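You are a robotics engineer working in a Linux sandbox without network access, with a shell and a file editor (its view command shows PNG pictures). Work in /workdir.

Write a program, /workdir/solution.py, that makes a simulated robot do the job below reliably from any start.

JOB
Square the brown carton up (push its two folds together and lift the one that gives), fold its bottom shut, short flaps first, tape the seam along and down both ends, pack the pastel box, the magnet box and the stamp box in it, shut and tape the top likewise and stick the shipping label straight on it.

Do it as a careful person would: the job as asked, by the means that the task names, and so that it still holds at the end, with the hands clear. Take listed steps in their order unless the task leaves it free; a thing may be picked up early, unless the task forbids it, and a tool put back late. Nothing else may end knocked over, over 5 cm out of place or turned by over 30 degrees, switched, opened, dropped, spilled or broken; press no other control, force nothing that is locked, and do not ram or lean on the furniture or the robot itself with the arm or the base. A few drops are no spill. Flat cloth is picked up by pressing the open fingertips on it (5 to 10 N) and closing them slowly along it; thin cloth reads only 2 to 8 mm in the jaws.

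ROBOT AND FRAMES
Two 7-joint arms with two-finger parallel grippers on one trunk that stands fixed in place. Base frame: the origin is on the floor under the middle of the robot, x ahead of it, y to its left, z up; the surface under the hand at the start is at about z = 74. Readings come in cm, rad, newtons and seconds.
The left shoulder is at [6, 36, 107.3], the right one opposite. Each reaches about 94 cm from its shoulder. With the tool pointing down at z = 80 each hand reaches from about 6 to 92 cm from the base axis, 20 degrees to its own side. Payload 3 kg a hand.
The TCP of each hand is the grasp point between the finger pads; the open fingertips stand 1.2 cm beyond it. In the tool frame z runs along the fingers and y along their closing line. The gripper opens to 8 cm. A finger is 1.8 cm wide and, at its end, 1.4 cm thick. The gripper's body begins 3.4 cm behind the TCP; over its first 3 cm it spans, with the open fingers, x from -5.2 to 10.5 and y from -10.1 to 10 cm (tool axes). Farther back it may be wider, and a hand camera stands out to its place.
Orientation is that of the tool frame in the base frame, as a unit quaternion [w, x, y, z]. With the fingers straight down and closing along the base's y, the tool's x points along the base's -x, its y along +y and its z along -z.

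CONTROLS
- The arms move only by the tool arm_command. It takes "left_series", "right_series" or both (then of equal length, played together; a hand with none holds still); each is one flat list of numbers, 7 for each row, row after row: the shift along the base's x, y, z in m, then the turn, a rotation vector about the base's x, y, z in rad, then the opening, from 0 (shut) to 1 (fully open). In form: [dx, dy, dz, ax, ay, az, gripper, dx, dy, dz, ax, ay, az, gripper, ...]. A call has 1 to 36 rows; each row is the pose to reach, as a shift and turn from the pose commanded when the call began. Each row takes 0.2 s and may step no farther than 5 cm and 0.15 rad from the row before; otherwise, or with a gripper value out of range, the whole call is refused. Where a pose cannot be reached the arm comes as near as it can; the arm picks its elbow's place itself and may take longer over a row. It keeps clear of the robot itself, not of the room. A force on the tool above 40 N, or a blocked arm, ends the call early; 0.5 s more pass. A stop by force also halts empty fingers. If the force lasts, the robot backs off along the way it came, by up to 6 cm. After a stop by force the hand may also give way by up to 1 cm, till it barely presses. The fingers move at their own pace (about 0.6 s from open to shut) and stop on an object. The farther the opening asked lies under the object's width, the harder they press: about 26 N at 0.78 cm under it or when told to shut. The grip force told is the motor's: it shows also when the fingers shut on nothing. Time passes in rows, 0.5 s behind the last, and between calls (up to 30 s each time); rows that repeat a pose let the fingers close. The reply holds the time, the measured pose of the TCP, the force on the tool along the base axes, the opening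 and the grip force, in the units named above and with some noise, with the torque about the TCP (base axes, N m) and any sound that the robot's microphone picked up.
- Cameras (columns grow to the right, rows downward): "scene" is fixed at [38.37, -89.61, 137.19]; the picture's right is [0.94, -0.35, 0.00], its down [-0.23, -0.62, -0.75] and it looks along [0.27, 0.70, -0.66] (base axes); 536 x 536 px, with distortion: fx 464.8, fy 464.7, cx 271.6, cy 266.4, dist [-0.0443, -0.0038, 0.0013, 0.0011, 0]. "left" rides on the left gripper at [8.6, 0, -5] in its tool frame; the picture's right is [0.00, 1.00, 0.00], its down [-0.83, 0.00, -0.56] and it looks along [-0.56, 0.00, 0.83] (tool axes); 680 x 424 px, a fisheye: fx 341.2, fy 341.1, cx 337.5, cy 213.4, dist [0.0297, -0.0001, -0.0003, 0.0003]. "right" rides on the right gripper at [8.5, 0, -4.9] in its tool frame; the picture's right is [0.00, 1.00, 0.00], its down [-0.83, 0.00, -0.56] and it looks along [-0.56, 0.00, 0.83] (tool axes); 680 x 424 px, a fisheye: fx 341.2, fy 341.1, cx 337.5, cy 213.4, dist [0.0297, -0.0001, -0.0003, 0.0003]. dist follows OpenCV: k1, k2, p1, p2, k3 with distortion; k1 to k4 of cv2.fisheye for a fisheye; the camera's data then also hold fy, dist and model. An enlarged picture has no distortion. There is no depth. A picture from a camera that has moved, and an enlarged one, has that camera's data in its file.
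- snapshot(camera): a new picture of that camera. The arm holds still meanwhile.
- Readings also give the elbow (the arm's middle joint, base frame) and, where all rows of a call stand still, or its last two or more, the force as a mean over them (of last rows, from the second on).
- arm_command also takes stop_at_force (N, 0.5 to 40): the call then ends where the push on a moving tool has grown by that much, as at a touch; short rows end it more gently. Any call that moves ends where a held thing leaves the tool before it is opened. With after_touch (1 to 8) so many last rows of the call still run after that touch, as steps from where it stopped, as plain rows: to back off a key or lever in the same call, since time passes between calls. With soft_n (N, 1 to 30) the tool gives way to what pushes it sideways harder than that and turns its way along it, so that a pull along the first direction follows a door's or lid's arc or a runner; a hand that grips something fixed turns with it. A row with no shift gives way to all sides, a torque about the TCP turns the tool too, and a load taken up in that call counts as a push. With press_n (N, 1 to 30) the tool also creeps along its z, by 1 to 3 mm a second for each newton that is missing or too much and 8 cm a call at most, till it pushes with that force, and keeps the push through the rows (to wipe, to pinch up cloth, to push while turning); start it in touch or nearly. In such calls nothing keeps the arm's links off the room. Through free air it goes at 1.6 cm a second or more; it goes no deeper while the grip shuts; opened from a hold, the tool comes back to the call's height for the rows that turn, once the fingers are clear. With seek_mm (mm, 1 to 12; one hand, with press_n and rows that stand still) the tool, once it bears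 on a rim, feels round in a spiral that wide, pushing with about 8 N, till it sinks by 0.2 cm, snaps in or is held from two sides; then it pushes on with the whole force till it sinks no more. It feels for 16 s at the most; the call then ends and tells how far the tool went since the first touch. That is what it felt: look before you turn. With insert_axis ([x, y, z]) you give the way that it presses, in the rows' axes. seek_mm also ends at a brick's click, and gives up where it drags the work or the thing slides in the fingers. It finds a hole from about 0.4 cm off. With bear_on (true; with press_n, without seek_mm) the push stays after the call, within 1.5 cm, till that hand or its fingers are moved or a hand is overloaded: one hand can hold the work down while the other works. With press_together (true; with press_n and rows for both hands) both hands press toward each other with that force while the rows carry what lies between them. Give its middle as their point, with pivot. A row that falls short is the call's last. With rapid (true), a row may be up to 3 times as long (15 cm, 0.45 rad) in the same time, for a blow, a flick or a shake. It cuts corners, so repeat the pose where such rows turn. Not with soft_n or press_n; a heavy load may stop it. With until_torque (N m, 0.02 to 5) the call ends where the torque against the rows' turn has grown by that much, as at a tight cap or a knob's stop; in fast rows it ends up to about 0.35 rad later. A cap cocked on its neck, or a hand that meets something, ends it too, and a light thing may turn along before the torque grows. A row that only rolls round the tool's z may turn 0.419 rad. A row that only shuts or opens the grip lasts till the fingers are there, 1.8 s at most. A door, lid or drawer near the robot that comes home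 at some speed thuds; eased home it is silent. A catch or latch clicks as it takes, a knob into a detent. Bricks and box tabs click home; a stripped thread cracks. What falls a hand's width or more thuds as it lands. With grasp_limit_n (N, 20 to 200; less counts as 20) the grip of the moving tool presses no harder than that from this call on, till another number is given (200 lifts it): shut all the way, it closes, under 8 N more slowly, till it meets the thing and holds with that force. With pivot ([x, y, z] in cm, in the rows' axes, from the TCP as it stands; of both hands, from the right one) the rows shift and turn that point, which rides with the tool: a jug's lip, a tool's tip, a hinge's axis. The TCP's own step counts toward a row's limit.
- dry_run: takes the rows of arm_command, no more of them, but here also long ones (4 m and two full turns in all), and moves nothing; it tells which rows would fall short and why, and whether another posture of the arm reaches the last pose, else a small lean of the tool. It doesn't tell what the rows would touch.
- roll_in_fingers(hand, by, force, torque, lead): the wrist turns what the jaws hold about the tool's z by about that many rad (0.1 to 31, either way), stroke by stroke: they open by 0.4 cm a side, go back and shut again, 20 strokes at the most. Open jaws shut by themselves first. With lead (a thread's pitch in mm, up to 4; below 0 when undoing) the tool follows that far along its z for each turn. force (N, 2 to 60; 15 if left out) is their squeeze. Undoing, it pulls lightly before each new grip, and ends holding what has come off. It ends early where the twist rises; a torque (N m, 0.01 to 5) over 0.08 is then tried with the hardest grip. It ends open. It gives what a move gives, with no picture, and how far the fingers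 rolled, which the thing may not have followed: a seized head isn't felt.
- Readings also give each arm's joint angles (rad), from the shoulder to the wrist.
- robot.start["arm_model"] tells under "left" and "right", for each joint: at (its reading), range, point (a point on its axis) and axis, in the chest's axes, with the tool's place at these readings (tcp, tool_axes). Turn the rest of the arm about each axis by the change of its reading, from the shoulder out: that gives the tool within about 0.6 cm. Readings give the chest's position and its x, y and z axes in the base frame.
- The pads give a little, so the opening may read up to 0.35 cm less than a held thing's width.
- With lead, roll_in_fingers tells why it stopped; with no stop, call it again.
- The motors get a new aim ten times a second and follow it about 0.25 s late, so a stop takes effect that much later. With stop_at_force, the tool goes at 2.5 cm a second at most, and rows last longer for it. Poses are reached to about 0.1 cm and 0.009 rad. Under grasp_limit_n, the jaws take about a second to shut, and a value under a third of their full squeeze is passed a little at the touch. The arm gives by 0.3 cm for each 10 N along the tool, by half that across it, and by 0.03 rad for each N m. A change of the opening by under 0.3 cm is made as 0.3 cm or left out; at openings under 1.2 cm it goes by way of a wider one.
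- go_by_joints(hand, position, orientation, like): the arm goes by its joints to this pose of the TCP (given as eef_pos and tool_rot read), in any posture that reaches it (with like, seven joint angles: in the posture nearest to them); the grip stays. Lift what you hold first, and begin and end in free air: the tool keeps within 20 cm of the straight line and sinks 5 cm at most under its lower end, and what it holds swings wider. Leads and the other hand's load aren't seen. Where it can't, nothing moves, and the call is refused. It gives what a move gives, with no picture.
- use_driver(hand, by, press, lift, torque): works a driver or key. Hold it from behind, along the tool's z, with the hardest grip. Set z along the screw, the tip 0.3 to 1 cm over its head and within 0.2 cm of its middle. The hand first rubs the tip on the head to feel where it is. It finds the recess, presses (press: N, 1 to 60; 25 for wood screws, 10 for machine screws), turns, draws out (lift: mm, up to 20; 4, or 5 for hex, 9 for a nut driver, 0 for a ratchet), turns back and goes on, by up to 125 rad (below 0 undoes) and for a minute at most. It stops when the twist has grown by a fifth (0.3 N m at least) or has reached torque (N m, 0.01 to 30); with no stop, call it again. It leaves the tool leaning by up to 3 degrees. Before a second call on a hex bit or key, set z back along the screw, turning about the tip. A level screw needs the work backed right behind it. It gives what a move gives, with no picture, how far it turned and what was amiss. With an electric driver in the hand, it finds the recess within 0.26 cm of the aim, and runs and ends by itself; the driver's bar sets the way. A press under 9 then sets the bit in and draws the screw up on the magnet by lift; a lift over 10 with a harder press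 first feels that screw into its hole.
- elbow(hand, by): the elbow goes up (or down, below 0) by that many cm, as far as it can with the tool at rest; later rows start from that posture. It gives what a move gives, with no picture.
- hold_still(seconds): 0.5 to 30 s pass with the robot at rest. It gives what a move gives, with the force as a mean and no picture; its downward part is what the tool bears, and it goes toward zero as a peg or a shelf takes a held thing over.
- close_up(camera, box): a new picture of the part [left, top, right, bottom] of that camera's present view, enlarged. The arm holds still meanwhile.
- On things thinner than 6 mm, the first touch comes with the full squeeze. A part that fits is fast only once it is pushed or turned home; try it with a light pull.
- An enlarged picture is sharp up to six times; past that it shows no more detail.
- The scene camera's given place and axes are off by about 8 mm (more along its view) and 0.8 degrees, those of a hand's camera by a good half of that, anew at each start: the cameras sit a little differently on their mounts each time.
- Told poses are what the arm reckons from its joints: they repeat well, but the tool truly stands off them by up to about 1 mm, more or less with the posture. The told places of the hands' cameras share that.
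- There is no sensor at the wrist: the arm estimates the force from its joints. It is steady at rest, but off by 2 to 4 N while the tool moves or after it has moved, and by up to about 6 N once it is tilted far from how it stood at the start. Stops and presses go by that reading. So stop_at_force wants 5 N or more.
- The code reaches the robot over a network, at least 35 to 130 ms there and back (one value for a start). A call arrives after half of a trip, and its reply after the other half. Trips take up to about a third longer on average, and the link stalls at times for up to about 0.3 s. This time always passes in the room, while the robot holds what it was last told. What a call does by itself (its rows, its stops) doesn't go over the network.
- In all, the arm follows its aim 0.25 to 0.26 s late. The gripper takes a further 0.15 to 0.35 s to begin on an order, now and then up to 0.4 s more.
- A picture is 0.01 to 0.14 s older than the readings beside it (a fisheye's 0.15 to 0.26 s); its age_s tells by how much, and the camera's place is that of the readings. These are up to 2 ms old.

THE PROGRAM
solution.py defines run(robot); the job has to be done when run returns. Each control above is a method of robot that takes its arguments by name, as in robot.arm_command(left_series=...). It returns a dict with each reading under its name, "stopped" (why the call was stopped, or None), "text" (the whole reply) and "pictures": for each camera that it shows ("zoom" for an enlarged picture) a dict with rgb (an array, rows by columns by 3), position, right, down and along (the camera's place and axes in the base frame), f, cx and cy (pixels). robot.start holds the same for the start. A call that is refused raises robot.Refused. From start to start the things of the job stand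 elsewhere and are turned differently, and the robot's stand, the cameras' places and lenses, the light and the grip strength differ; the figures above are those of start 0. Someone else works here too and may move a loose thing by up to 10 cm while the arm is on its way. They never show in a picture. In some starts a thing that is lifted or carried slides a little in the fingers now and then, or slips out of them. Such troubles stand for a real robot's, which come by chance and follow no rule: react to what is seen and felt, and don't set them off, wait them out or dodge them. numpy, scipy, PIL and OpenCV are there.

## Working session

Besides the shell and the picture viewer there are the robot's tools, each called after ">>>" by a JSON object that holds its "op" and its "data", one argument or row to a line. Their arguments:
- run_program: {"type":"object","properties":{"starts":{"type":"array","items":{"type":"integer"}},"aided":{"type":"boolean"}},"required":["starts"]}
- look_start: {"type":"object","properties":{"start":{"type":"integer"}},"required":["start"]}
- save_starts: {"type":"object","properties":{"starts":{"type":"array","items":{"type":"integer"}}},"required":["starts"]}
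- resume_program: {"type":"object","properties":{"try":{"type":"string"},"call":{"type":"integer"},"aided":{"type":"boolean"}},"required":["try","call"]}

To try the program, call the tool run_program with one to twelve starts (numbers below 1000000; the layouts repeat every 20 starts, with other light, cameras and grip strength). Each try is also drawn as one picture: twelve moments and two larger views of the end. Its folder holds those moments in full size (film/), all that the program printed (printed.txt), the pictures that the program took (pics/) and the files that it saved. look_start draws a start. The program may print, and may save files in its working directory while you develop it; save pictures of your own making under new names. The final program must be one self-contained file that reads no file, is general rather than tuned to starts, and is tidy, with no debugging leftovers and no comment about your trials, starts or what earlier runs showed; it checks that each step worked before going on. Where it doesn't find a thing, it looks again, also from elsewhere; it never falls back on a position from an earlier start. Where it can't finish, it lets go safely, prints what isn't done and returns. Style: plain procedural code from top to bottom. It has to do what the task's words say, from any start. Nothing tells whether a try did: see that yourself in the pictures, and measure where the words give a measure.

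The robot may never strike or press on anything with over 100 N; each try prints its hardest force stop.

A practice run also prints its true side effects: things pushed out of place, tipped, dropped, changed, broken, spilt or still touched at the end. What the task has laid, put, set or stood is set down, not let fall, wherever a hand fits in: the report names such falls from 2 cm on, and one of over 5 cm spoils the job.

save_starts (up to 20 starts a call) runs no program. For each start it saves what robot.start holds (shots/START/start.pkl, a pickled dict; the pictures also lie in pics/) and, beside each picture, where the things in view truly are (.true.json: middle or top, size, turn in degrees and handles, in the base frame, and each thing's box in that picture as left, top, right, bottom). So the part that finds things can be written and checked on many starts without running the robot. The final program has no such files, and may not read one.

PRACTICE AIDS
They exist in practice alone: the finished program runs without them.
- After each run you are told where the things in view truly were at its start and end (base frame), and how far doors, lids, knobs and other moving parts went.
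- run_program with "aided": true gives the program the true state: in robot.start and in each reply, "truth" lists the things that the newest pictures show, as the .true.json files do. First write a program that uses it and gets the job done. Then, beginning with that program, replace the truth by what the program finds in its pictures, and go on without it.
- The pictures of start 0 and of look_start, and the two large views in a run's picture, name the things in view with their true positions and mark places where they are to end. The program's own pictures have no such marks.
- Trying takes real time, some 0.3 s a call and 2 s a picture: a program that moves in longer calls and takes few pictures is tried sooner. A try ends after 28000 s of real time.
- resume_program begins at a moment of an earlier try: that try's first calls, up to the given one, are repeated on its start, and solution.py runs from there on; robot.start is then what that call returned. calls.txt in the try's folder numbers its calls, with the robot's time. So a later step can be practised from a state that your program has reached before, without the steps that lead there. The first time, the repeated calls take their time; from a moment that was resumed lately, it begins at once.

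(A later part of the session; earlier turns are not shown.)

>>> {"op": "run_program", "data": {
  "starts": [300,302,307,211,304,309,312,313,314,315,317,319],
  "aided": true
}}

```text
start 300: the program ran to its end; ended at 1111 s after 669 calls; force stops 0; side effects: none; picture: runs/097_start300/film.png
truly, at the start (base frame, cm): brown carton middle [61.0, -26.5, 74.2], turned -90.0 degrees; pastel box middle [48.6, -7.0, 75.3], turned 79.0 degrees; brown carton inside top [56.6, -26.5, 81.8], turned -90.0 degrees; magnet box middle [56.2, 10.5, 75.6], turned -86.0 degrees; stamp box middle [58.4, -8.4, 75.8], turned 36.0 degrees; shipping label middle [72.0, 2.5, 81.5], turned -90.0 degrees; brown carton back bottom flap middle [52.1, -41.5, 75.1], turned to 0.0 degrees (shut 90.0, open 0.0); brown carton back wall middle [61.0, -41.5, 75.1], turned to 178.0 degrees (shut 90.0, open 0.0); brown carton back top flap middle [69.9, -41.5, 75.1], turned to 0.0 degrees (shut 90.0, open 0.0); brown carton front bottom flap middle [52.1, -26.5, 74.2], turned to 0.0 degrees (shut 90.0, open 0.0); brown carton left bottom flap middle [52.5, -23.0, 74.8], turned to 0.0 degrees (shut 90.0, open 0.0); brown carton left wall middle [61.0, -23.0, 74.8], turned to 2.0 degrees (shut 90.0, open 0.0); red tape gun middle [62.9, -65.6, 76.9], turned 10.0 degrees; brown carton front top flap middle [69.9, -26.5, 74.2], turned to 0.0 degrees (shut 90.0, open 0.0); brown carton left top flap middle [69.5, -23.0, 74.8], turned to 0.0 degrees (shut 90.0, open 0.0); label feeder middle [74.6, 2.5, 77.7], turned -90.0 degrees
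truly, at the end (base frame, cm): brown carton middle [55.5, -18.0, 79.2], turned 0.0 degrees; shipping label middle [55.5, -22.6, 84.5], turned -91.0 degrees; brown carton back top flap middle [55.7, -29.5, 84.3], turned to 90.4 degrees (shut 90.0, open 0.0); brown carton front top flap middle [55.5, -21.8, 84.3], turned to 90.6 degrees (shut 90.0, open 0.0); brown carton back wall middle [55.7, -33.3, 79.2], turned to 90.9 degrees (shut 90.0, open 0.0); brown carton left top flap middle [48.2, -25.6, 83.5], turned to 96.4 degrees (shut 90.0, open 0.0); brown carton right top flap middle [63.0, -25.7, 83.6], turned to 94.5 degrees (shut 90.0, open 0.0); brown carton left wall middle [44.4, -25.6, 79.2], turned to 89.1 degrees (shut 90.0, open 0.0); brown carton front bottom flap middle [55.5, -21.8, 74.2], turned to 90.0 degrees (shut 90.0, open 0.0); brown carton right wall middle [66.8, -25.7, 79.2], turned to 89.1 degrees (shut 90.0, open 0.0); red tape gun middle [63.0, -65.6, 76.9], turned 10.0 degrees; label feeder middle [74.5, 2.6, 77.7], turned -91.0 degrees
truly, parts that move: brown carton back bottom flap turns from 90 (shut) to 0 (open) degrees: 0 at the start, -2 to 90.7 on the way, 90 at the end; brown carton back wall turns from 90 (shut) to 0 (open) degrees: 178 at the start, 70.9 to 178 on the way, 90.9 at the end; brown carton back top flap turns from 90 (shut) to 0 (open) degrees: 0 at the start, -123.1 to 90.7 on the way, 90.4 at the end; brown carton front bottom flap turns from 90 (shut) to 0 (open) degrees: 0 at the start, -0.4 to 90.6 on the way, 90 at the end; brown carton left bottom flap turns from 90 (shut) to 0 (open) degrees: 0 at the start, -1.3 to 158.9 on the way, 91 at the end; brown carton left wall turns from 90 (shut) to 0 (open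) degrees: 2 at the start, 2 to 109.1 on the way, 89.1 at the end; brown carton front top flap turns from 90 (shut) to 0 (open) degrees: 0 at the start, -123.6 to 90.7 on the way, 90.6 at the end; brown carton left top flap turns from 90 (shut) to 0 (open) degrees: 0 at the start, -36 to 162 on the way, 96.4 at the end
== end at call 669 t=1111

start 302: the program ran to its end; ended at 1138 s after 676 calls; force stops 0; side effects: none; picture: runs/097_start302/film.png
truly, at the start (base frame, cm): brown carton middle [66.5, -19.9, 74.2], turned -98.0 degrees; pastel box middle [56.4, 0.9, 75.3], turned -178.0 degrees; brown carton inside top [62.1, -19.2, 81.8], turned -98.0 degrees; magnet box middle [54.5, 11.5, 75.6], turned 116.0 degrees; stamp box middle [80.7, -0.2, 75.8], turned 51.0 degrees; shipping label middle [78.7, 15.3, 81.5], turned -106.0 degrees; brown carton back bottom flap middle [55.5, -33.4, 75.1], turned to 0.0 degrees (shut 90.0, open 0.0); brown carton back wall middle [64.3, -34.7, 75.1], turned to 178.0 degrees (shut 90.0, open 0.0); brown carton front bottom flap middle [57.8, -18.6, 74.2], turned to 0.0 degrees (shut 90.0, open 0.0); brown carton back top flap middle [73.1, -36.0, 75.1], turned to 0.0 degrees (shut 90.0, open 0.0); brown carton left bottom flap middle [58.7, -15.1, 74.8], turned to 0.0 degrees (shut 90.0, open 0.0); brown carton left wall middle [67.1, -16.4, 74.8], turned to 2.0 degrees (shut 90.0, open 0.0); red tape gun middle [67.9, -55.6, 76.9], turned 10.0 degrees; brown carton front top flap middle [75.3, -21.2, 74.2], turned to 0.0 degrees (shut 90.0, open 0.0); label feeder middle [81.2, 14.6, 77.7], turned -106.0 degrees; brown carton left top flap middle [75.5, -17.6, 74.8], turned to 0.0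 degrees (shut 90.0, open 0.0)
truly, at the end (base frame, cm): brown carton middle [60.0, -15.0, 79.2], turned 0.0 degrees; shipping label middle [60.1, -19.5, 84.5], turned -89.0 degrees; brown carton front top flap middle [60.0, -18.8, 84.3], turned to 90.5 degrees (shut 90.0, open 0.0); brown carton back top flap middle [60.5, -26.5, 84.3], turned to 90.3 degrees (shut 90.0, open 0.0); brown carton back wall middle [60.5, -30.3, 79.2], turned to 91.9 degrees (shut 90.0, open 0.0); brown carton left top flap middle [52.9, -22.6, 83.5], turned to 96.4 degrees (shut 90.0, open 0.0); brown carton right top flap middle [67.6, -22.8, 83.6], turned to 94.8 degrees (shut 90.0, open 0.0); red tape gun middle [68.0, -55.8, 76.9], turned 10.0 degrees; brown carton left wall middle [49.1, -22.7, 79.2], turned to 88.1 degrees (shut 90.0, open 0.0); brown carton right wall middle [71.4, -22.6, 79.2], turned to 88.1 degrees (shut 90.0, open 0.0); label feeder middle [81.1, 14.6, 77.7], turned -106.0 degrees
truly, parts that move: brown carton back bottom flap turns from 90 (shut) to 0 (open) degrees: 0 at the start, -2.1 to 90.6 on the way, 90 at the end; brown carton back wall turns from 90 (shut) to 0 (open) degrees: 178 at the start, 71 to 178 on the way, 91.9 at the end; brown carton front bottom flap turns from 90 (shut) to 0 (open) degrees: 0 at the start, -0.2 to 90.5 on the way, 90 at the end; brown carton back top flap turns from 90 (shut) to 0 (open) degrees: 0 at the start, -123.1 to 90.5 on the way, 90.3 at the end; brown carton left bottom flap turns from 90 (shut) to 0 (open) degrees: 0 at the start, -0.2 to 158.6 on the way, 90.9 at the end; brown carton left wall turns from 90 (shut) to 0 (open) degrees: 2 at the start, 2 to 109 on the way, 88.1 at the end; brown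 carton front top flap turns from 90 (shut) to 0 (open) degrees: 0 at the start, -124 to 90.6 on the way, 90.5 at the end; brown carton left top flap turns from 90 (shut) to 0 (open) degrees: 0 at the start, -36.2 to 162.4 on the way, 96.4 at the end
== end at call 676 t=1138

start 307: the program ran to its end; ended at 1057 s after 634 calls; force stops 0; side effects: none; picture: runs/097_start307/film.png
truly, at the start (base frame, cm): brown carton middle [57.2, -17.6, 74.2], turned -83.0 degrees; pastel box middle [62.3, -0.2, 75.3], turned -12.0 degrees; brown carton inside top [52.7, -18.1, 81.8], turned -83.0 degrees; magnet box middle [58.0, 22.9, 75.6], turned 68.0 degrees; stamp box middle [50.0, 12.1, 75.8], turned -159.0 degrees; shipping label middle [73.7, 6.8, 81.5], turned -95.0 degrees; label feeder middle [76.3, 6.5, 77.7], turned -95.0 degrees; brown carton back wall middle [59.0, -32.4, 75.1], turned to 178.0 degrees (shut 90.0, open 0.0); brown carton right wall middle [59.4, -35.9, 74.4], turned to 2.0 degrees (shut 90.0, open 0.0); brown carton back top flap middle [67.8, -31.3, 75.1], turned to 0.0 degrees (shut 90.0, open 0.0); brown carton back bottom flap middle [50.2, -33.5, 75.1], turned to 0.0 degrees (shut 90.0, open 0.0); brown carton right top flap middle [67.9, -34.9, 74.4], turned to -0.0 degrees (shut 90.0, open 0.0); brown carton right bottom flap middle [51.0, -37.0, 74.4], turned to -0.0 degrees (shut 90.0, open 0.0); red tape gun middle [62.9, -55.6, 76.9], turned 10.0 degrees; brown carton front top flap middle [66.0, -16.5, 74.2], turned to 0.0 degrees (shut 90.0, open 0.0); brown carton front bottom flap middle [48.3, -18.6, 74.2], turned to 0.0 degrees (shut 90.0, open 0.0)
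truly, at the end (base frame, cm): brown carton middle [56.6, -15.0, 79.2], turned 0.0 degrees; shipping label middle [56.6, -19.4, 84.5], turned -89.0 degrees; brown carton back top flap middle [56.9, -26.6, 84.3], turned to 90.3 degrees (shut 90.0, open 0.0); brown carton front top flap middle [56.6, -18.9, 84.3], turned to 90.5 degrees (shut 90.0, open 0.0); brown carton back wall middle [56.9, -30.4, 79.2], turned to 91.5 degrees (shut 90.0, open 0.0); brown carton left top flap middle [49.4, -22.6, 83.6], turned to 94.6 degrees (shut 90.0, open 0.0); brown carton right top flap middle [64.1, -22.8, 83.5], turned to 95.7 degrees (shut 90.0, open 0.0); red tape gun middle [62.9, -55.4, 76.9], turned 10.0 degrees; brown carton left wall middle [45.6, -22.7, 79.2], turned to 88.5 degrees (shut 90.0, open 0.0); brown carton right wall middle [67.9, -22.7, 79.2], turned to 88.5 degrees (shut 90.0, open 0.0); label feeder middle [76.3, 6.5, 77.7], turned -95.0 degrees
truly, parts that move: brown carton back wall turns from 90 (shut) to 0 (open) degrees: 178 at the start, 71.1 to 178 on the way, 91.5 at the end; brown carton right wall turns from 90 (shut) to 0 (open) degrees: 2 at the start, 2 to 108.9 on the way, 88.5 at the end; brown carton back top flap turns from 90 (shut) to 0 (open) degrees: 0 at the start, -122.5 to 90.6 on the way, 90.3 at the end; brown carton back bottom flap turns from 90 (shut) to 0 (open) degrees: 0 at the start, -2 to 90.6 on the way, 90 at the end; brown carton right top flap turns from 90 (shut) to 0 (open) degrees: -0 at the start, -35.3 to 161.4 on the way, 95.7 at the end; brown carton right bottom flap turns from 90 (shut) to 0 (open) degrees: -0 at the start, -0.6 to 161.5 on the way, 92.4 at the end; brown carton front top flap turns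 from 90 (shut) to 0 (open) degrees: 0 at the start, -124.5 to 90.5 on the way, 90.5 at the end; brown carton front bottom flap turns from 90 (shut) to 0 (open) degrees: 0 at the start, 0 to 90.5 on the way, 90 at the end
== end at call 634 t=1057

start 211: the program ran to its end; ended at 1129 s after 670 calls; force stops 0; side effects: none; picture: runs/097_start211/film.png
truly, at the start (base frame, cm): brown carton middle [44.5, -14.1, 74.2], turned -85.0 degrees; pastel box middle [34.7, 15.0, 75.3], turned -73.0 degrees; brown carton inside top [40.0, -14.5, 81.8], turned -85.0 degrees; magnet box middle [44.2, 8.7, 75.6], turned -115.0 degrees; stamp box middle [67.4, 9.9, 75.8], turned 20.0 degrees; shipping label middle [54.9, 23.4, 81.5], turned -70.0 degrees; carton leaflet middle [76.4, -29.4, 87.3], turned -87.0 degrees; label feeder middle [57.3, 24.3, 77.7], turned -70.0 degrees; brown carton back top flap middle [54.6, -28.3, 75.1], turned to 0.0 degrees (shut 90.0, open 0.0); brown carton right top flap middle [54.5, -31.8, 74.4], turned to -0.0 degrees (shut 90.0, open 0.0); brown carton front top flap middle [53.3, -13.4, 74.2], turned to 0.0 degrees (shut 90.0, open 0.0); brown carton back wall middle [45.7, -29.0, 75.1], turned to 178.0 degrees (shut 90.0, open 0.0); brown carton left top flap middle [52.7, -9.9, 74.8], turned to 0.0 degrees (shut 90.0, open 0.0); brown carton right wall middle [46.0, -32.6, 74.4], turned to 2.0 degrees (shut 90.0, open 0.0); brown carton left wall middle [44.2, -10.6, 74.8], turned to 2.0 degrees (shut 90.0, open 0.0); brown carton back bottom flap middle [36.9, -29.8, 75.1], turned to 0.0 degrees (shut 90.0, open 0.0)
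truly, at the end (base frame, cm): brown carton middle [50.8, -15.8, 79.2], turned 0.0 degrees; shipping label middle [51.1, -20.2, 84.5], turned -89.0 degrees; brown carton front top flap middle [50.8, -19.7, 84.3], turned to 90.4 degrees (shut 90.0, open 0.0); brown carton back top flap middle [51.4, -27.4, 84.3], turned to 90.2 degrees (shut 90.0, open 0.0); red tape gun middle [48.1, -50.7, 76.9], turned 11.0 degrees; brown carton back wall middle [51.4, -31.2, 79.2], turned to 92.5 degrees (shut 90.0, open 0.0); brown carton left top flap middle [43.7, -23.4, 83.6], turned to 95.1 degrees (shut 90.0, open 0.0); brown carton right top flap middle [58.5, -23.7, 83.6], turned to 95.1 degrees (shut 90.0, open 0.0); brown carton left wall middle [39.9, -23.5, 79.2], turned to 87.5 degrees (shut 90.0, open 0.0); brown carton right wall middle [62.3, -23.5, 79.2], turned to 87.5 degrees (shut 90.0, open 0.0); carton leaflet middle [76.7, -29.4, 87.3], turned -87.0 degrees; label feeder middle [57.3, 24.3, 77.7], turned -70.0 degrees
truly, parts that move: brown carton back top flap turns from 90 (shut) to 0 (open) degrees: 0 at the start, -123.7 to 90.5 on the way, 90.2 at the end; brown carton right top flap turns from 90 (shut) to 0 (open) degrees: -0 at the start, -35.8 to 160.3 on the way, 95.1 at the end; brown carton front top flap turns from 90 (shut) to 0 (open) degrees: 0 at the start, -123.8 to 90.4 on the way, 90.4 at the end; brown carton back wall turns from 90 (shut) to 0 (open) degrees: 178 at the start, 70.8 to 178 on the way, 92.5 at the end; brown carton left top flap turns from 90 (shut) to 0 (open) degrees: 0 at the start, -36 to 160.3 on the way, 95.1 at the end; brown carton right wall turns from 90 (shut) to 0 (open) degrees: 2 at the start, 2 to 109.2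 on the way, 87.5 at the end; brown carton left wall turns from 90 (shut) to 0 (open) degrees: 2 at the start, 2 to 109.2 on the way, 87.5 at the end; brown carton back bottom flap turns from 90 (shut) to 0 (open) degrees: 0 at the start, -2 to 90.5 on the way, 90 at the end
== end at call 670 t=1129

start 304: the program ran to its end; ended at 1218 s after 714 calls; force stops 0; side effects: none; picture: runs/097_start304/film.png
truly, at the start (base frame, cm): brown carton middle [50.3, -26.0, 74.2], turned -95.0 degrees; pastel box middle [39.7, 5.7, 75.3], turned 102.0 degrees; brown carton inside top [45.8, -25.6, 81.8], turned -95.0 degrees; magnet box middle [49.2, 4.9, 75.6], turned 59.0 degrees; stamp box middle [53.9, -6.0, 75.8], turned -112.0 degrees; shipping label middle [66.7, 3.4, 81.5], turned -85.0 degrees; label feeder middle [69.2, 3.7, 77.7], turned -85.0 degrees; brown carton back wall middle [49.0, -41.0, 75.1], turned to 178.0 degrees (shut 90.0, open 0.0); brown carton back bottom flap middle [40.1, -40.2, 75.1], turned to 0.0 degrees (shut 90.0, open 0.0); brown carton back top flap middle [57.8, -41.7, 75.1], turned to 0.0 degrees (shut 90.0, open 0.0); brown carton front bottom flap middle [41.4, -25.3, 74.2], turned to 0.0 degrees (shut 90.0, open 0.0); brown carton left wall middle [50.6, -22.5, 74.8], turned to 2.0 degrees (shut 90.0, open 0.0); brown carton left bottom flap middle [42.1, -21.8, 74.8], turned to 0.0 degrees (shut 90.0, open 0.0); brown carton front top flap middle [59.1, -26.8, 74.2], turned to 0.0 degrees (shut 90.0, open 0.0); red tape gun middle [52.9, -60.6, 76.9], turned 10.0 degrees; brown carton left top flap middle [59.1, -23.3, 74.8], turned to 0.0 degrees (shut 90.0, open 0.0)
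truly, at the end (base frame, cm): brown carton middle [55.1, -16.9, 79.2], turned 0.0 degrees; shipping label middle [55.1, -21.4, 84.5], turned -89.0 degrees; brown carton back top flap middle [55.5, -28.5, 84.3], turned to 90.2 degrees (shut 90.0, open 0.0); brown carton front top flap middle [55.1, -20.8, 84.3], turned to 90.5 degrees (shut 90.0, open 0.0); brown carton back wall middle [55.5, -32.3, 79.2], turned to 91.8 degrees (shut 90.0, open 0.0); brown carton left top flap middle [47.9, -24.5, 83.6], turned to 95.2 degrees (shut 90.0, open 0.0); brown carton right top flap middle [62.7, -24.7, 83.6], turned to 94.6 degrees (shut 90.0, open 0.0); red tape gun middle [53.2, -60.5, 76.9], turned 11.0 degrees; label feeder middle [69.2, 3.7, 77.7], turned -85.0 degrees; brown carton left wall middle [44.1, -24.6, 79.2], turned to 88.2 degrees (shut 90.0, open 0.0); brown carton right wall middle [66.5, -24.6, 79.2], turned to 88.2 degrees (shut 90.0, open 0.0)
truly, parts that move: brown carton back wall turns from 90 (shut) to 0 (open) degrees: 178 at the start, 71.2 to 178 on the way, 91.8 at the end; brown carton back bottom flap turns from 90 (shut) to 0 (open) degrees: 0 at the start, -1.9 to 90.6 on the way, 90 at the end; brown carton back top flap turns from 90 (shut) to 0 (open) degrees: 0 at the start, -122.8 to 90.5 on the way, 90.2 at the end; brown carton front bottom flap turns from 90 (shut) to 0 (open) degrees: 0 at the start, -0.3 to 90.5 on the way, 90 at the end; brown carton left wall turns from 90 (shut) to 0 (open) degrees: 2 at the start, 2 to 108.8 on the way, 88.2 at the end; brown carton left bottom flap turns from 90 (shut) to 0 (open) degrees: 0 at the start, -0.7 to 159.5 on the way, 91.5 at the end; brown carton front top flap turns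 from 90 (shut) to 0 (open) degrees: 0 at the start, -124 to 90.5 on the way, 90.5 at the end; brown carton left top flap turns from 90 (shut) to 0 (open) degrees: 0 at the start, -36.2 to 160.4 on the way, 95.2 at the end
== end at call 714 t=1218

start 309: the program ran to its end; ended at 1199 s after 715 calls; force stops 2, the hardest at 40 N; side effects: none; picture: runs/097_start309/film.png
truly, at the start (base frame, cm): brown carton middle [48.6, -16.7, 74.2], turned -102.0 degrees; pastel box middle [40.9, 2.9, 75.3], turned 172.0 degrees; brown carton inside top [44.2, -15.7, 81.8], turned -102.0 degrees; magnet box middle [41.7, 13.3, 75.6], turned 80.0 degrees; stamp box middle [52.5, 6.2, 75.8], turned -83.0 degrees; shipping label middle [63.8, 10.7, 81.5], turned -97.0 degrees; label feeder middle [66.4, 10.4, 77.7], turned -97.0 degrees; brown carton back top flap middle [54.1, -33.2, 75.1], turned to 0.0 degrees (shut 90.0, open 0.0); brown carton right top flap middle [53.0, -36.5, 74.4], turned to -0.0 degrees (shut 90.0, open 0.0); carton leaflet middle [79.9, -29.4, 87.3], turned -99.0 degrees; brown carton back wall middle [45.4, -31.3, 75.1], turned to 178.0 degrees (shut 90.0, open 0.0); brown carton right wall middle [44.7, -34.8, 74.4], turned to 2.0 degrees (shut 90.0, open 0.0); red tape gun middle [47.9, -55.6, 76.9], turned 10.0 degrees; brown carton front top flap middle [57.3, -18.5, 74.2], turned to 0.0 degrees (shut 90.0, open 0.0); brown carton left wall middle [49.3, -13.2, 74.8], turned to 2.0 degrees (shut 90.0, open 0.0); brown carton left top flap middle [57.6, -15.0, 74.8], turned to 0.0 degrees (shut 90.0, open 0.0)
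truly, at the end (base frame, cm): brown carton middle [53.9, -15.7, 79.2], turned 0.0 degrees; shipping label middle [53.8, -20.2, 84.5], turned -90.0 degrees; brown carton front top flap middle [53.9, -19.5, 84.3], turned to 90.7 degrees (shut 90.0, open 0.0); brown carton back top flap middle [54.0, -27.2, 84.3], turned to 90.5 degrees (shut 90.0, open 0.0); brown carton back wall middle [54.0, -31.0, 79.2], turned to 90.4 degrees (shut 90.0, open 0.0); brown carton left top flap middle [46.5, -23.4, 83.5], turned to 96.9 degrees (shut 90.0, open 0.0); red tape gun middle [48.1, -55.4, 76.9], turned 11.0 degrees; brown carton right top flap middle [61.3, -23.4, 83.5], turned to 95.8 degrees (shut 90.0, open 0.0); label feeder middle [66.4, 10.4, 77.7], turned -97.0 degrees; brown carton left wall middle [42.8, -23.4, 79.2], turned to 89.6 degrees (shut 90.0, open 0.0); brown carton right wall middle [65.1, -23.3, 79.2], turned to 89.6 degrees (shut 90.0, open 0.0); carton leaflet middle [79.9, -29.4, 87.3], turned -99.0 degrees
truly, parts that move: brown carton back top flap turns from 90 (shut) to 0 (open) degrees: 0 at the start, -123.2 to 90.8 on the way, 90.5 at the end; brown carton right top flap turns from 90 (shut) to 0 (open) degrees: -0 at the start, -36.5 to 160 on the way, 95.8 at the end; brown carton back wall turns from 90 (shut) to 0 (open) degrees: 178 at the start, 71.2 to 178 on the way, 90.4 at the end; brown carton right wall turns from 90 (shut) to 0 (open) degrees: 2 at the start, 2 to 108.8 on the way, 89.6 at the end; brown carton front top flap turns from 90 (shut) to 0 (open) degrees: 0 at the start, -124.9 to 90.8 on the way, 90.7 at the end; brown carton left wall turns from 90 (shut) to 0 (open) degrees: 2 at the start, 2 to 108.8 on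 the way, 89.6 at the end; brown carton left top flap turns from 90 (shut) to 0 (open) degrees: 0 at the start, -36.2 to 162.7 on the way, 96.9 at the end; brown carton back bottom flap turns from 90 (shut) to 0 (open) degrees: 0 at the start, -2 to 90.7 on the way, 90 at the end
== end at call 715 t=1199

start 312: the program ran to its end; ended at 1033 s after 626 calls; force stops 0; side effects: none; picture: runs/097_start312/film.png
truly, at the start (base frame, cm): brown carton middle [45.2, -21.1, 74.2], turned -91.0 degrees; pastel box middle [35.9, 8.7, 75.3], turned -78.0 degrees; brown carton inside top [40.8, -21.0, 81.8], turned -91.0 degrees; magnet box middle [46.0, -1.3, 75.6], turned 80.0 degrees; stamp box middle [59.0, -2.4, 75.8], turned 85.0 degrees; shipping label middle [51.2, 12.8, 81.5], turned -90.0 degrees; label feeder middle [53.8, 12.8, 77.7], turned -90.0 degrees; brown carton back top flap middle [53.8, -36.3, 75.1], turned to 0.0 degrees (shut 90.0, open 0.0); brown carton right top flap middle [53.4, -39.8, 74.4], turned to -0.0 degrees (shut 90.0, open 0.0); brown carton back wall middle [44.9, -36.1, 75.1], turned to 178.0 degrees (shut 90.0, open 0.0); brown carton right wall middle [44.9, -39.6, 74.4], turned to 2.0 degrees (shut 90.0, open 0.0); red tape gun middle [47.9, -60.6, 76.9], turned 10.0 degrees; brown carton left top flap middle [53.8, -17.8, 74.8], turned to 0.0 degrees (shut 90.0, open 0.0); brown carton right bottom flap middle [36.4, -39.4, 74.4], turned to -0.0 degrees (shut 90.0, open 0.0); brown carton back bottom flap middle [36.1, -35.9, 75.1], turned to 0.0 degrees (shut 90.0, open 0.0); brown carton left wall middle [45.3, -17.6, 74.8], turned to 2.0 degrees (shut 90.0, open 0.0)
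truly, at the end (base frame, cm): brown carton middle [50.5, -17.2, 79.2], turned -2.0 degrees; shipping label middle [50.5, -21.8, 84.5], turned -91.0 degrees; brown carton front top flap middle [50.4, -21.1, 84.3], turned to 90.6 degrees (shut 90.0, open 0.0); brown carton back top flap middle [50.2, -28.8, 84.3], turned to 90.4 degrees (shut 90.0, open 0.0); brown carton back wall middle [50.1, -32.6, 79.2], turned to 90.3 degrees (shut 90.0, open 0.0); brown carton left top flap middle [42.9, -24.7, 83.5], turned to 95.7 degrees (shut 90.0, open 0.0); brown carton right top flap middle [57.7, -25.2, 83.6], turned to 95.4 degrees (shut 90.0, open 0.0); red tape gun middle [48.2, -60.6, 76.9], turned 10.0 degrees; label feeder middle [53.8, 12.8, 77.7], turned -90.0 degrees; brown carton left wall middle [39.1, -24.6, 79.2], turned to 89.7 degrees (shut 90.0, open 0.0); brown carton right wall middle [61.5, -25.3, 79.2], turned to 89.7 degrees (shut 90.0, open 0.0); carton leaflet middle [76.5, -24.3, 87.3], turned -90.0 degrees
truly, parts that move: brown carton back top flap turns from 90 (shut) to 0 (open) degrees: 0 at the start, -123 to 90.7 on the way, 90.4 at the end; brown carton right top flap turns from 90 (shut) to 0 (open) degrees: -0 at the start, -36.9 to 160.9 on the way, 95.4 at the end; brown carton back wall turns from 90 (shut) to 0 (open) degrees: 178 at the start, 70.9 to 178 on the way, 90.3 at the end; brown carton right wall turns from 90 (shut) to 0 (open) degrees: 2 at the start, 2 to 109.1 on the way, 89.7 at the end; brown carton left top flap turns from 90 (shut) to 0 (open) degrees: 0 at the start, -36.3 to 160.4 on the way, 95.7 at the end; brown carton right bottom flap turns from 90 (shut) to 0 (open) degrees: -0 at the start, -1.2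 to 162.9 on the way, 93.4 at the end; brown carton back bottom flap turns from 90 (shut) to 0 (open) degrees: 0 at the start, -2 to 90.7 on the way, 90 at the end; brown carton left wall turns from 90 (shut) to 0 (open) degrees: 2 at the start, 2 to 109.1 on the way, 89.7 at the end
== end at call 626 t=1033

start 313: the program ran to its end; ended at 347 s after 213 calls; force stops 0; side effects: none; picture: runs/097_start313/film.png
truly, at the start (base frame, cm): brown carton middle [72.3, -10.7, 74.2], turned -87.0 degrees; pastel box middle [53.5, 16.7, 75.3], turned -91.0 degrees; brown carton inside top [67.9, -10.9, 81.8], turned -87.0 degrees; magnet box middle [62.1, 5.8, 75.6], turned -101.0 degrees; stamp box middle [66.2, 17.4, 75.8], turned 73.0 degrees; shipping label middle [80.3, 14.7, 81.5], turned -61.0 degrees; brown carton back bottom flap middle [64.1, -26.1, 75.1], turned to 0.0 degrees (shut 90.0, open 0.0); brown carton right bottom flap middle [64.7, -29.6, 74.4], turned to -0.0 degrees (shut 90.0, open 0.0); brown carton front bottom flap middle [63.5, -11.1, 74.2], turned to 0.0 degrees (shut 90.0, open 0.0); brown carton back wall middle [73.0, -25.7, 75.1], turned to 178.0 degrees (shut 90.0, open 0.0); brown carton left bottom flap middle [63.7, -7.6, 74.8], turned to 0.0 degrees (shut 90.0, open 0.0); brown carton right wall middle [73.1, -29.2, 74.4], turned to 2.0 degrees (shut 90.0, open 0.0); label feeder middle [82.6, 15.9, 77.7], turned -61.0 degrees; brown carton left wall middle [72.2, -7.2, 74.8], turned to 2.0 degrees (shut 90.0, open 0.0); brown carton back top flap middle [81.9, -25.3, 75.1], turned to 0.0 degrees (shut 90.0, open 0.0); brown carton right top flap middle [81.6, -28.8, 74.4], turned to -0.0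 degrees (shut 90.0, open 0.0)
truly, at the end (base frame, cm): brown carton middle [59.2, -14.7, 86.6], turned -163.0 degrees; pastel box middle [53.5, 16.7, 75.3], turned -91.0 degrees; brown carton inside top [61.4, -22.0, 91.1], turned -163.0 degrees; magnet box middle [62.1, 5.8, 75.6], turned -101.0 degrees; stamp box middle [66.2, 17.4, 75.8], turned 73.0 degrees; shipping label middle [80.3, 14.7, 81.5], turned -61.0 degrees; brown carton back bottom flap middle [62.2, -26.9, 94.3], turned to 47.2 degrees (shut 90.0, open 0.0); brown carton right bottom flap middle [54.1, -24.4, 91.0], turned to 95.5 degrees (shut 90.0, open 0.0); brown carton front bottom flap middle [60.1, -17.6, 94.0], turned to 53.4 degrees (shut 90.0, open 0.0); brown carton back wall middle [63.0, -29.6, 86.6], turned to 92.6 degrees (shut 90.0, open 0.0); brown carton right wall middle [50.4, -25.4, 86.6], turned to 87.4 degrees (shut 90.0, open 0.0); brown carton left bottom flap middle [68.1, -19.8, 91.1], turned to 94.1 degrees (shut 90.0, open 0.0); brown carton right top flap middle [50.4, -25.3, 78.2], turned to -0.0 degrees (shut 90.0, open 0.0); brown carton back top flap middle [63.0, -29.4, 77.8], turned to 2.0 degrees (shut 90.0, open 0.0); brown carton front top flap middle [59.2, -14.6, 77.8], turned to -1.0 degrees (shut 90.0, open 0.0)
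truly, parts that move: brown carton back bottom flap turns from 90 (shut) to 0 (open) degrees: 0 at the start, -1.9 to 90.5 on the way, 47.2 at the end; brown carton right bottom flap turns from 90 (shut) to 0 (open) degrees: -0 at the start, -1 to 160.9 on the way, 95.5 at the end; brown carton front bottom flap turns from 90 (shut) to 0 (open) degrees: 0 at the start, -0.1 to 90.4 on the way, 53.4 at the end; brown carton back wall turns from 90 (shut) to 0 (open) degrees: 178 at the start, 70.6 to 178 on the way, 92.6 at the end; brown carton left bottom flap turns from 90 (shut) to 0 (open) degrees: 0 at the start, -1.5 to 158.4 on the way, 94.1 at the end; brown carton right wall turns from 90 (shut) to 0 (open) degrees: 2 at the start, 2 to 109.4 on the way, 87.4 at the end; brown carton left wall turns from 90 (shut) to 0 (open) degrees: 2 at the start, 2 to 109.4 on the way, 87.4 at the end; brown carton back top flap turns from 90 (shut) to 0 (open) degrees: 0 at the start, 0 to 3.3 on the way, 2 at the end
FAILED at call 213 tape_bottom>seal>fetch_gun>search>need <run_path>.Failed: the tape gun was not found

start 314: the program ran to its end; ended at 1140 s after 673 calls; force stops 0; side effects: none; picture: runs/097_start314/film.png
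truly, at the start (base frame, cm): brown carton middle [68.7, -27.2, 74.2], turned -112.0 degrees; pastel box middle [48.2, -6.5, 75.3], turned 127.0 degrees; brown carton inside top [64.5, -25.5, 81.8], turned -112.0 degrees; magnet box middle [49.4, 10.3, 75.6], turned -51.0 degrees; stamp box middle [66.1, -4.4, 75.8], turned -118.0 degrees; shipping label middle [78.3, 1.8, 81.5], turned -121.0 degrees; brown carton back bottom flap middle [54.8, -37.7, 75.1], turned to 0.0 degrees (shut 90.0, open 0.0); brown carton right bottom flap middle [53.8, -41.1, 74.4], turned to -0.0 degrees (shut 90.0, open 0.0); brown carton back wall middle [63.0, -41.1, 75.1], turned to 178.0 degrees (shut 90.0, open 0.0); brown carton front bottom flap middle [60.4, -23.9, 74.2], turned to 0.0 degrees (shut 90.0, open 0.0); brown carton left bottom flap middle [62.1, -20.7, 74.8], turned to 0.0 degrees (shut 90.0, open 0.0); brown carton back top flap middle [71.2, -44.4, 75.1], turned to 0.0 degrees (shut 90.0, open 0.0); brown carton left wall middle [70.0, -23.9, 74.8], turned to 2.0 degrees (shut 90.0, open 0.0); label feeder middle [80.5, 0.5, 77.7], turned -121.0 degrees; brown carton front top flap middle [76.9, -30.5, 74.2], turned to 0.0 degrees (shut 90.0, open 0.0); brown carton left top flap middle [77.9, -27.1, 74.8], turned to 0.0 degrees (shut 90.0, open 0.0)
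truly, at the end (base frame, cm): brown carton middle [57.3, -15.2, 79.2], turned 0.0 degrees; shipping label middle [57.5, -19.6, 84.5], turned -90.0 degrees; brown carton back top flap middle [57.5, -26.8, 84.3], turned to 90.3 degrees (shut 90.0, open 0.0); brown carton front top flap middle [57.3, -19.0, 84.3], turned to 90.5 degrees (shut 90.0, open 0.0); brown carton back wall middle [57.5, -30.6, 79.2], turned to 91.0 degrees (shut 90.0, open 0.0); brown carton left top flap middle [50.0, -22.8, 83.6], turned to 94.7 degrees (shut 90.0, open 0.0); brown carton right top flap middle [64.8, -23.0, 83.6], turned to 94.1 degrees (shut 90.0, open 0.0); brown carton left wall middle [46.2, -22.9, 79.2], turned to 89.0 degrees (shut 90.0, open 0.0); brown carton right wall middle [68.6, -22.9, 79.2], turned to 89.0 degrees (shut 90.0, open 0.0); brown carton front bottom flap middle [57.3, -19.0, 74.2], turned to 90.0 degrees (shut 90.0, open 0.0); red tape gun middle [63.0, -65.5, 76.9], turned 9.0 degrees; label feeder middle [80.5, 0.5, 77.7], turned -121.0 degrees
truly, parts that move: brown carton back bottom flap turns from 90 (shut) to 0 (open) degrees: 0 at the start, -2 to 90.6 on the way, 90 at the end; brown carton right bottom flap turns from 90 (shut) to 0 (open) degrees: -0 at the start, -0.7 to 161.8 on the way, 92.6 at the end; brown carton back wall turns from 90 (shut) to 0 (open) degrees: 178 at the start, 70.7 to 178 on the way, 91 at the end; brown carton front bottom flap turns from 90 (shut) to 0 (open) degrees: 0 at the start, 0 to 90.6 on the way, 90 at the end; brown carton left bottom flap turns from 90 (shut) to 0 (open) degrees: 0 at the start, -0.7 to 158.1 on the way, 90.6 at the end; brown carton back top flap turns from 90 (shut) to 0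 (open) degrees: 0 at the start, -121.7 to 90.5 on the way, 90.3 at the end; brown carton left wall turns from 90 (shut) to 0 (open) degrees: 2 at the start, 2 to 109.3 on the way, 89 at the end; brown carton front top flap turns from 90 (shut) to 0 (open) degrees: 0 at the start, -124 to 90.6 on the way, 90.5 at the end
== end at call 673 t=1140

start 315: the program ran to its end; ended at 1062 s after 657 calls; force stops 0; side effects: none; picture: runs/097_start315/film.png
truly, at the start (base frame, cm): brown carton middle [54.5, -10.6, 74.2], turned -96.0 degrees; pastel box middle [48.1, 6.3, 75.3], turned 16.0 degrees; brown carton inside top [50.1, -10.1, 81.8], turned -96.0 degrees; magnet box middle [45.4, 15.9, 75.6], turned 89.0 degrees; stamp box middle [36.0, 3.7, 75.8], turned 16.0 degrees; shipping label middle [66.5, 16.9, 81.5], turned -75.0 degrees; brown carton back top flap middle [61.8, -26.4, 75.1], turned to 0.0 degrees (shut 90.0, open 0.0); brown carton back wall middle [52.9, -25.5, 75.1], turned to 178.0 degrees (shut 90.0, open 0.0); brown carton back bottom flap middle [44.1, -24.5, 75.1], turned to 0.0 degrees (shut 90.0, open 0.0); brown carton front top flap middle [63.4, -11.5, 74.2], turned to 0.0 degrees (shut 90.0, open 0.0); red tape gun middle [52.9, -50.6, 76.9], turned 10.0 degrees; brown carton left top flap middle [63.3, -8.0, 74.8], turned to 0.0 degrees (shut 90.0, open 0.0); brown carton left wall middle [54.9, -7.1, 74.8], turned to 2.0 degrees (shut 90.0, open 0.0); brown carton front bottom flap middle [45.7, -9.6, 74.2], turned to 0.0 degrees (shut 90.0, open 0.0); label feeder middle [69.0, 17.6, 77.7], turned -75.0 degrees; brown carton left bottom flap middle [46.4, -6.2, 74.8], turned to 0.0 degrees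 (shut 90.0, open 0.0)
truly, at the end (base frame, cm): brown carton middle [56.6, -14.4, 79.2], turned 1.0 degrees; shipping label middle [56.6, -19.0, 84.5], turned -88.0 degrees; brown carton front top flap middle [56.7, -18.3, 84.3], turned to 90.5 degrees (shut 90.0, open 0.0); brown carton back top flap middle [57.1, -26.0, 84.3], turned to 90.4 degrees (shut 90.0, open 0.0); brown carton back wall middle [57.2, -29.8, 79.2], turned to 91.2 degrees (shut 90.0, open 0.0); red tape gun middle [52.9, -50.4, 76.9], turned 10.0 degrees; brown carton left top flap middle [49.5, -22.2, 83.6], turned to 94.4 degrees (shut 90.0, open 0.0); brown carton right top flap middle [64.3, -22.0, 83.5], turned to 95.7 degrees (shut 90.0, open 0.0); brown carton left wall middle [45.7, -22.4, 79.2], turned to 88.8 degrees (shut 90.0, open 0.0); brown carton right wall middle [68.1, -21.9, 79.2], turned to 88.8 degrees (shut 90.0, open 0.0); label feeder middle [69.0, 17.6, 77.7], turned -75.0 degrees; carton leaflet middle [88.8, -12.5, 87.3], turned -89.0 degrees
truly, parts that move: brown carton back top flap turns from 90 (shut) to 0 (open) degrees: 0 at the start, -123.1 to 90.6 on the way, 90.4 at the end; brown carton back wall turns from 90 (shut) to 0 (open) degrees: 178 at the start, 71.1 to 178 on the way, 91.2 at the end; brown carton back bottom flap turns from 90 (shut) to 0 (open) degrees: 0 at the start, -2 to 90.6 on the way, 90 at the end; brown carton front top flap turns from 90 (shut) to 0 (open) degrees: 0 at the start, -123.4 to 90.6 on the way, 90.5 at the end; brown carton left top flap turns from 90 (shut) to 0 (open) degrees: 0 at the start, -36.6 to 158.9 on the way, 94.4 at the end; brown carton left wall turns from 90 (shut) to 0 (open) degrees: 2 at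 the start, 2 to 108.9 on the way, 88.8 at the end; brown carton front bottom flap turns from 90 (shut) to 0 (open) degrees: 0 at the start, -0.1 to 90.6 on the way, 90 at the end; brown carton left bottom flap turns from 90 (shut) to 0 (open) degrees: 0 at the start, -1.5 to 160.3 on the way, 91.7 at the end
== end at call 657 t=1062

start 317: the program ran to its end; ended at 1149 s after 683 calls; force stops 0; side effects: none; picture: runs/097_start317/film.png
truly, at the start (base frame, cm): brown carton middle [61.3, -25.1, 74.2], turned -91.0 degrees; pastel box middle [60.7, 10.1, 75.3], turned -90.0 degrees; brown carton inside top [56.8, -25.0, 81.8], turned -91.0 degrees; magnet box middle [57.4, -4.8, 75.6], turned 146.0 degrees; stamp box middle [67.8, -2.8, 75.8], turned -30.0 degrees; shipping label middle [69.3, 10.1, 81.5], turned -79.0 degrees; brown carton back bottom flap middle [52.2, -40.0, 75.1], turned to 0.0 degrees (shut 90.0, open 0.0); brown carton back wall middle [61.1, -40.0, 75.1], turned to 178.0 degrees (shut 90.0, open 0.0); brown carton right bottom flap middle [52.6, -43.5, 74.4], turned to -0.0 degrees (shut 90.0, open 0.0); brown carton right wall middle [61.1, -43.6, 74.4], turned to 2.0 degrees (shut 90.0, open 0.0); brown carton back top flap middle [70.0, -40.1, 75.1], turned to 0.0 degrees (shut 90.0, open 0.0); brown carton front bottom flap middle [52.4, -25.0, 74.2], turned to 0.0 degrees (shut 90.0, open 0.0); brown carton right top flap middle [69.6, -43.6, 74.4], turned to -0.0 degrees (shut 90.0, open 0.0); brown carton left bottom flap middle [52.8, -21.5, 74.8], turned to 0.0 degrees (shut 90.0, open 0.0); brown carton left wall middle [61.3, -21.5, 74.8], turned to 2.0 degrees (shut 90.0, open 0.0); brown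 carton front top flap middle [70.1, -25.1, 74.2], turned to 0.0 degrees (shut 90.0, open 0.0)
truly, at the end (base frame, cm): brown carton middle [60.5, -16.0, 79.2], turned 0.0 degrees; shipping label middle [60.5, -20.4, 84.5], turned -89.0 degrees; brown carton back top flap middle [61.1, -27.5, 84.3], turned to 90.2 degrees (shut 90.0, open 0.0); brown carton front top flap middle [60.5, -19.8, 84.3], turned to 90.5 degrees (shut 90.0, open 0.0); brown carton back wall middle [61.1, -31.4, 79.2], turned to 92.0 degrees (shut 90.0, open 0.0); brown carton left top flap middle [53.4, -23.6, 83.6], turned to 95.4 degrees (shut 90.0, open 0.0); brown carton right top flap middle [68.2, -23.7, 83.6], turned to 95.1 degrees (shut 90.0, open 0.0); label feeder middle [71.8, 10.6, 77.7], turned -79.0 degrees; brown carton left wall middle [49.6, -23.8, 79.2], turned to 88.0 degrees (shut 90.0, open 0.0); brown carton right wall middle [72.0, -23.6, 79.2], turned to 88.0 degrees (shut 90.0, open 0.0); red tape gun middle [68.0, -65.6, 76.9], turned 10.0 degrees
truly, parts that move: brown carton back bottom flap turns from 90 (shut) to 0 (open) degrees: 0 at the start, -2.1 to 90.5 on the way, 90 at the end; brown carton back wall turns from 90 (shut) to 0 (open) degrees: 178 at the start, 71 to 178 on the way, 92 at the end; brown carton right bottom flap turns from 90 (shut) to 0 (open) degrees: -0 at the start, -0.1 to 161.5 on the way, 92.3 at the end; brown carton right wall turns from 90 (shut) to 0 (open) degrees: 2 at the start, 2 to 109 on the way, 88 at the end; brown carton back top flap turns from 90 (shut) to 0 (open) degrees: 0 at the start, -121.7 to 90.5 on the way, 90.2 at the end; brown carton front bottom flap turns from 90 (shut) to 0 (open) degrees: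 0 at the start, -0.2 to 90.5 on the way, 90 at the end; brown carton right top flap turns from 90 (shut) to 0 (open) degrees: -0 at the start, -36.7 to 160.6 on the way, 95.1 at the end; brown carton left bottom flap turns from 90 (shut) to 0 (open) degrees: 0 at the start, 0 to 159.6 on the way, 91.3 at the end
== end at call 681 t=1149

start 319: the program ran to its end; ended at 1398 s after 855 calls; force stops 1, the hardest at 40 N; side effects: none; picture: runs/097_start319/film.png
truly, at the start (base frame, cm): brown carton middle [58.3, -21.6, 74.2], turned -52.0 degrees; pastel box middle [58.0, 13.3, 75.3], turned -16.0 degrees; brown carton inside top [54.8, -24.4, 81.8], turned -52.0 degrees; magnet box middle [53.3, -1.8, 75.6], turned 17.0 degrees; stamp box middle [80.0, -11.5, 75.8], turned 124.0 degrees; shipping label middle [77.4, 8.9, 81.5], turned -97.0 degrees; brown carton back bottom flap middle [60.5, -38.9, 75.1], turned to 0.0 degrees (shut 90.0, open 0.0); brown carton right bottom flap middle [62.9, -41.5, 74.4], turned to -0.0 degrees (shut 90.0, open 0.0); brown carton back wall middle [67.5, -33.5, 75.1], turned to 178.0 degrees (shut 90.0, open 0.0); brown carton front bottom flap middle [51.3, -27.1, 74.2], turned to 0.0 degrees (shut 90.0, open 0.0); brown carton left bottom flap middle [49.4, -24.1, 74.8], turned to 0.0 degrees (shut 90.0, open 0.0); red tape gun middle [62.9, -60.6, 76.9], turned 10.0 degrees; brown carton left wall middle [56.2, -18.9, 74.8], turned to 2.0 degrees (shut 90.0, open 0.0); brown carton back top flap middle [74.5, -28.0, 75.1], turned to 0.0 degrees (shut 90.0, open 0.0); brown carton left top flap middle [62.9, -13.7, 74.8], turned to 0.0 degrees (shut 90.0, open 0.0); brown carton front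 top flap middle [65.3, -16.2, 74.2], turned to 0.0 degrees (shut 90.0, open 0.0)
truly, at the end (base frame, cm): brown carton middle [55.8, -16.4, 79.2], turned 1.0 degrees; shipping label middle [55.8, -20.8, 84.5], turned -89.0 degrees; brown carton front top flap middle [55.9, -20.2, 84.3], turned to 90.4 degrees (shut 90.0, open 0.0); brown carton back top flap middle [56.6, -27.9, 84.3], turned to 90.2 degrees (shut 90.0, open 0.0); brown carton back wall middle [56.6, -31.7, 79.2], turned to 92.4 degrees (shut 90.0, open 0.0); brown carton left top flap middle [48.8, -24.0, 83.6], turned to 94.0 degrees (shut 90.0, open 0.0); brown carton right top flap middle [63.6, -24.1, 83.5], turned to 96.5 degrees (shut 90.0, open 0.0); brown carton left wall middle [45.0, -24.2, 79.2], turned to 87.6 degrees (shut 90.0, open 0.0); red tape gun middle [62.9, -60.5, 76.9], turned 10.0 degrees; brown carton right wall middle [67.4, -23.9, 79.2], turned to 87.6 degrees (shut 90.0, open 0.0); label feeder middle [79.9, 8.5, 77.7], turned -97.0 degrees
truly, parts that move: brown carton back bottom flap turns from 90 (shut) to 0 (open) degrees: 0 at the start, -2.1 to 90.5 on the way, 90 at the end; brown carton right bottom flap turns from 90 (shut) to 0 (open) degrees: -0 at the start, -0.8 to 161.6 on the way, 91.9 at the end; brown carton back wall turns from 90 (shut) to 0 (open) degrees: 178 at the start, 71.3 to 178 on the way, 92.4 at the end; brown carton front bottom flap turns from 90 (shut) to 0 (open) degrees: 0 at the start, -0.1 to 90.5 on the way, 90 at the end; brown carton left bottom flap turns from 90 (shut) to 0 (open) degrees: 0 at the start, -0.9 to 160.4 on the way, 91.3 at the end; brown carton left wall turns from 90 (shut) to 0 (open) degrees: 2 at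 the start, 2 to 108.7 on the way, 87.6 at the end; brown carton back top flap turns from 90 (shut) to 0 (open) degrees: 0 at the start, -122 to 90.5 on the way, 90.2 at the end; brown carton left top flap turns from 90 (shut) to 0 (open) degrees: 0 at the start, -36.2 to 158.7 on the way, 94 at the end
== end at call 845 t=1398
```

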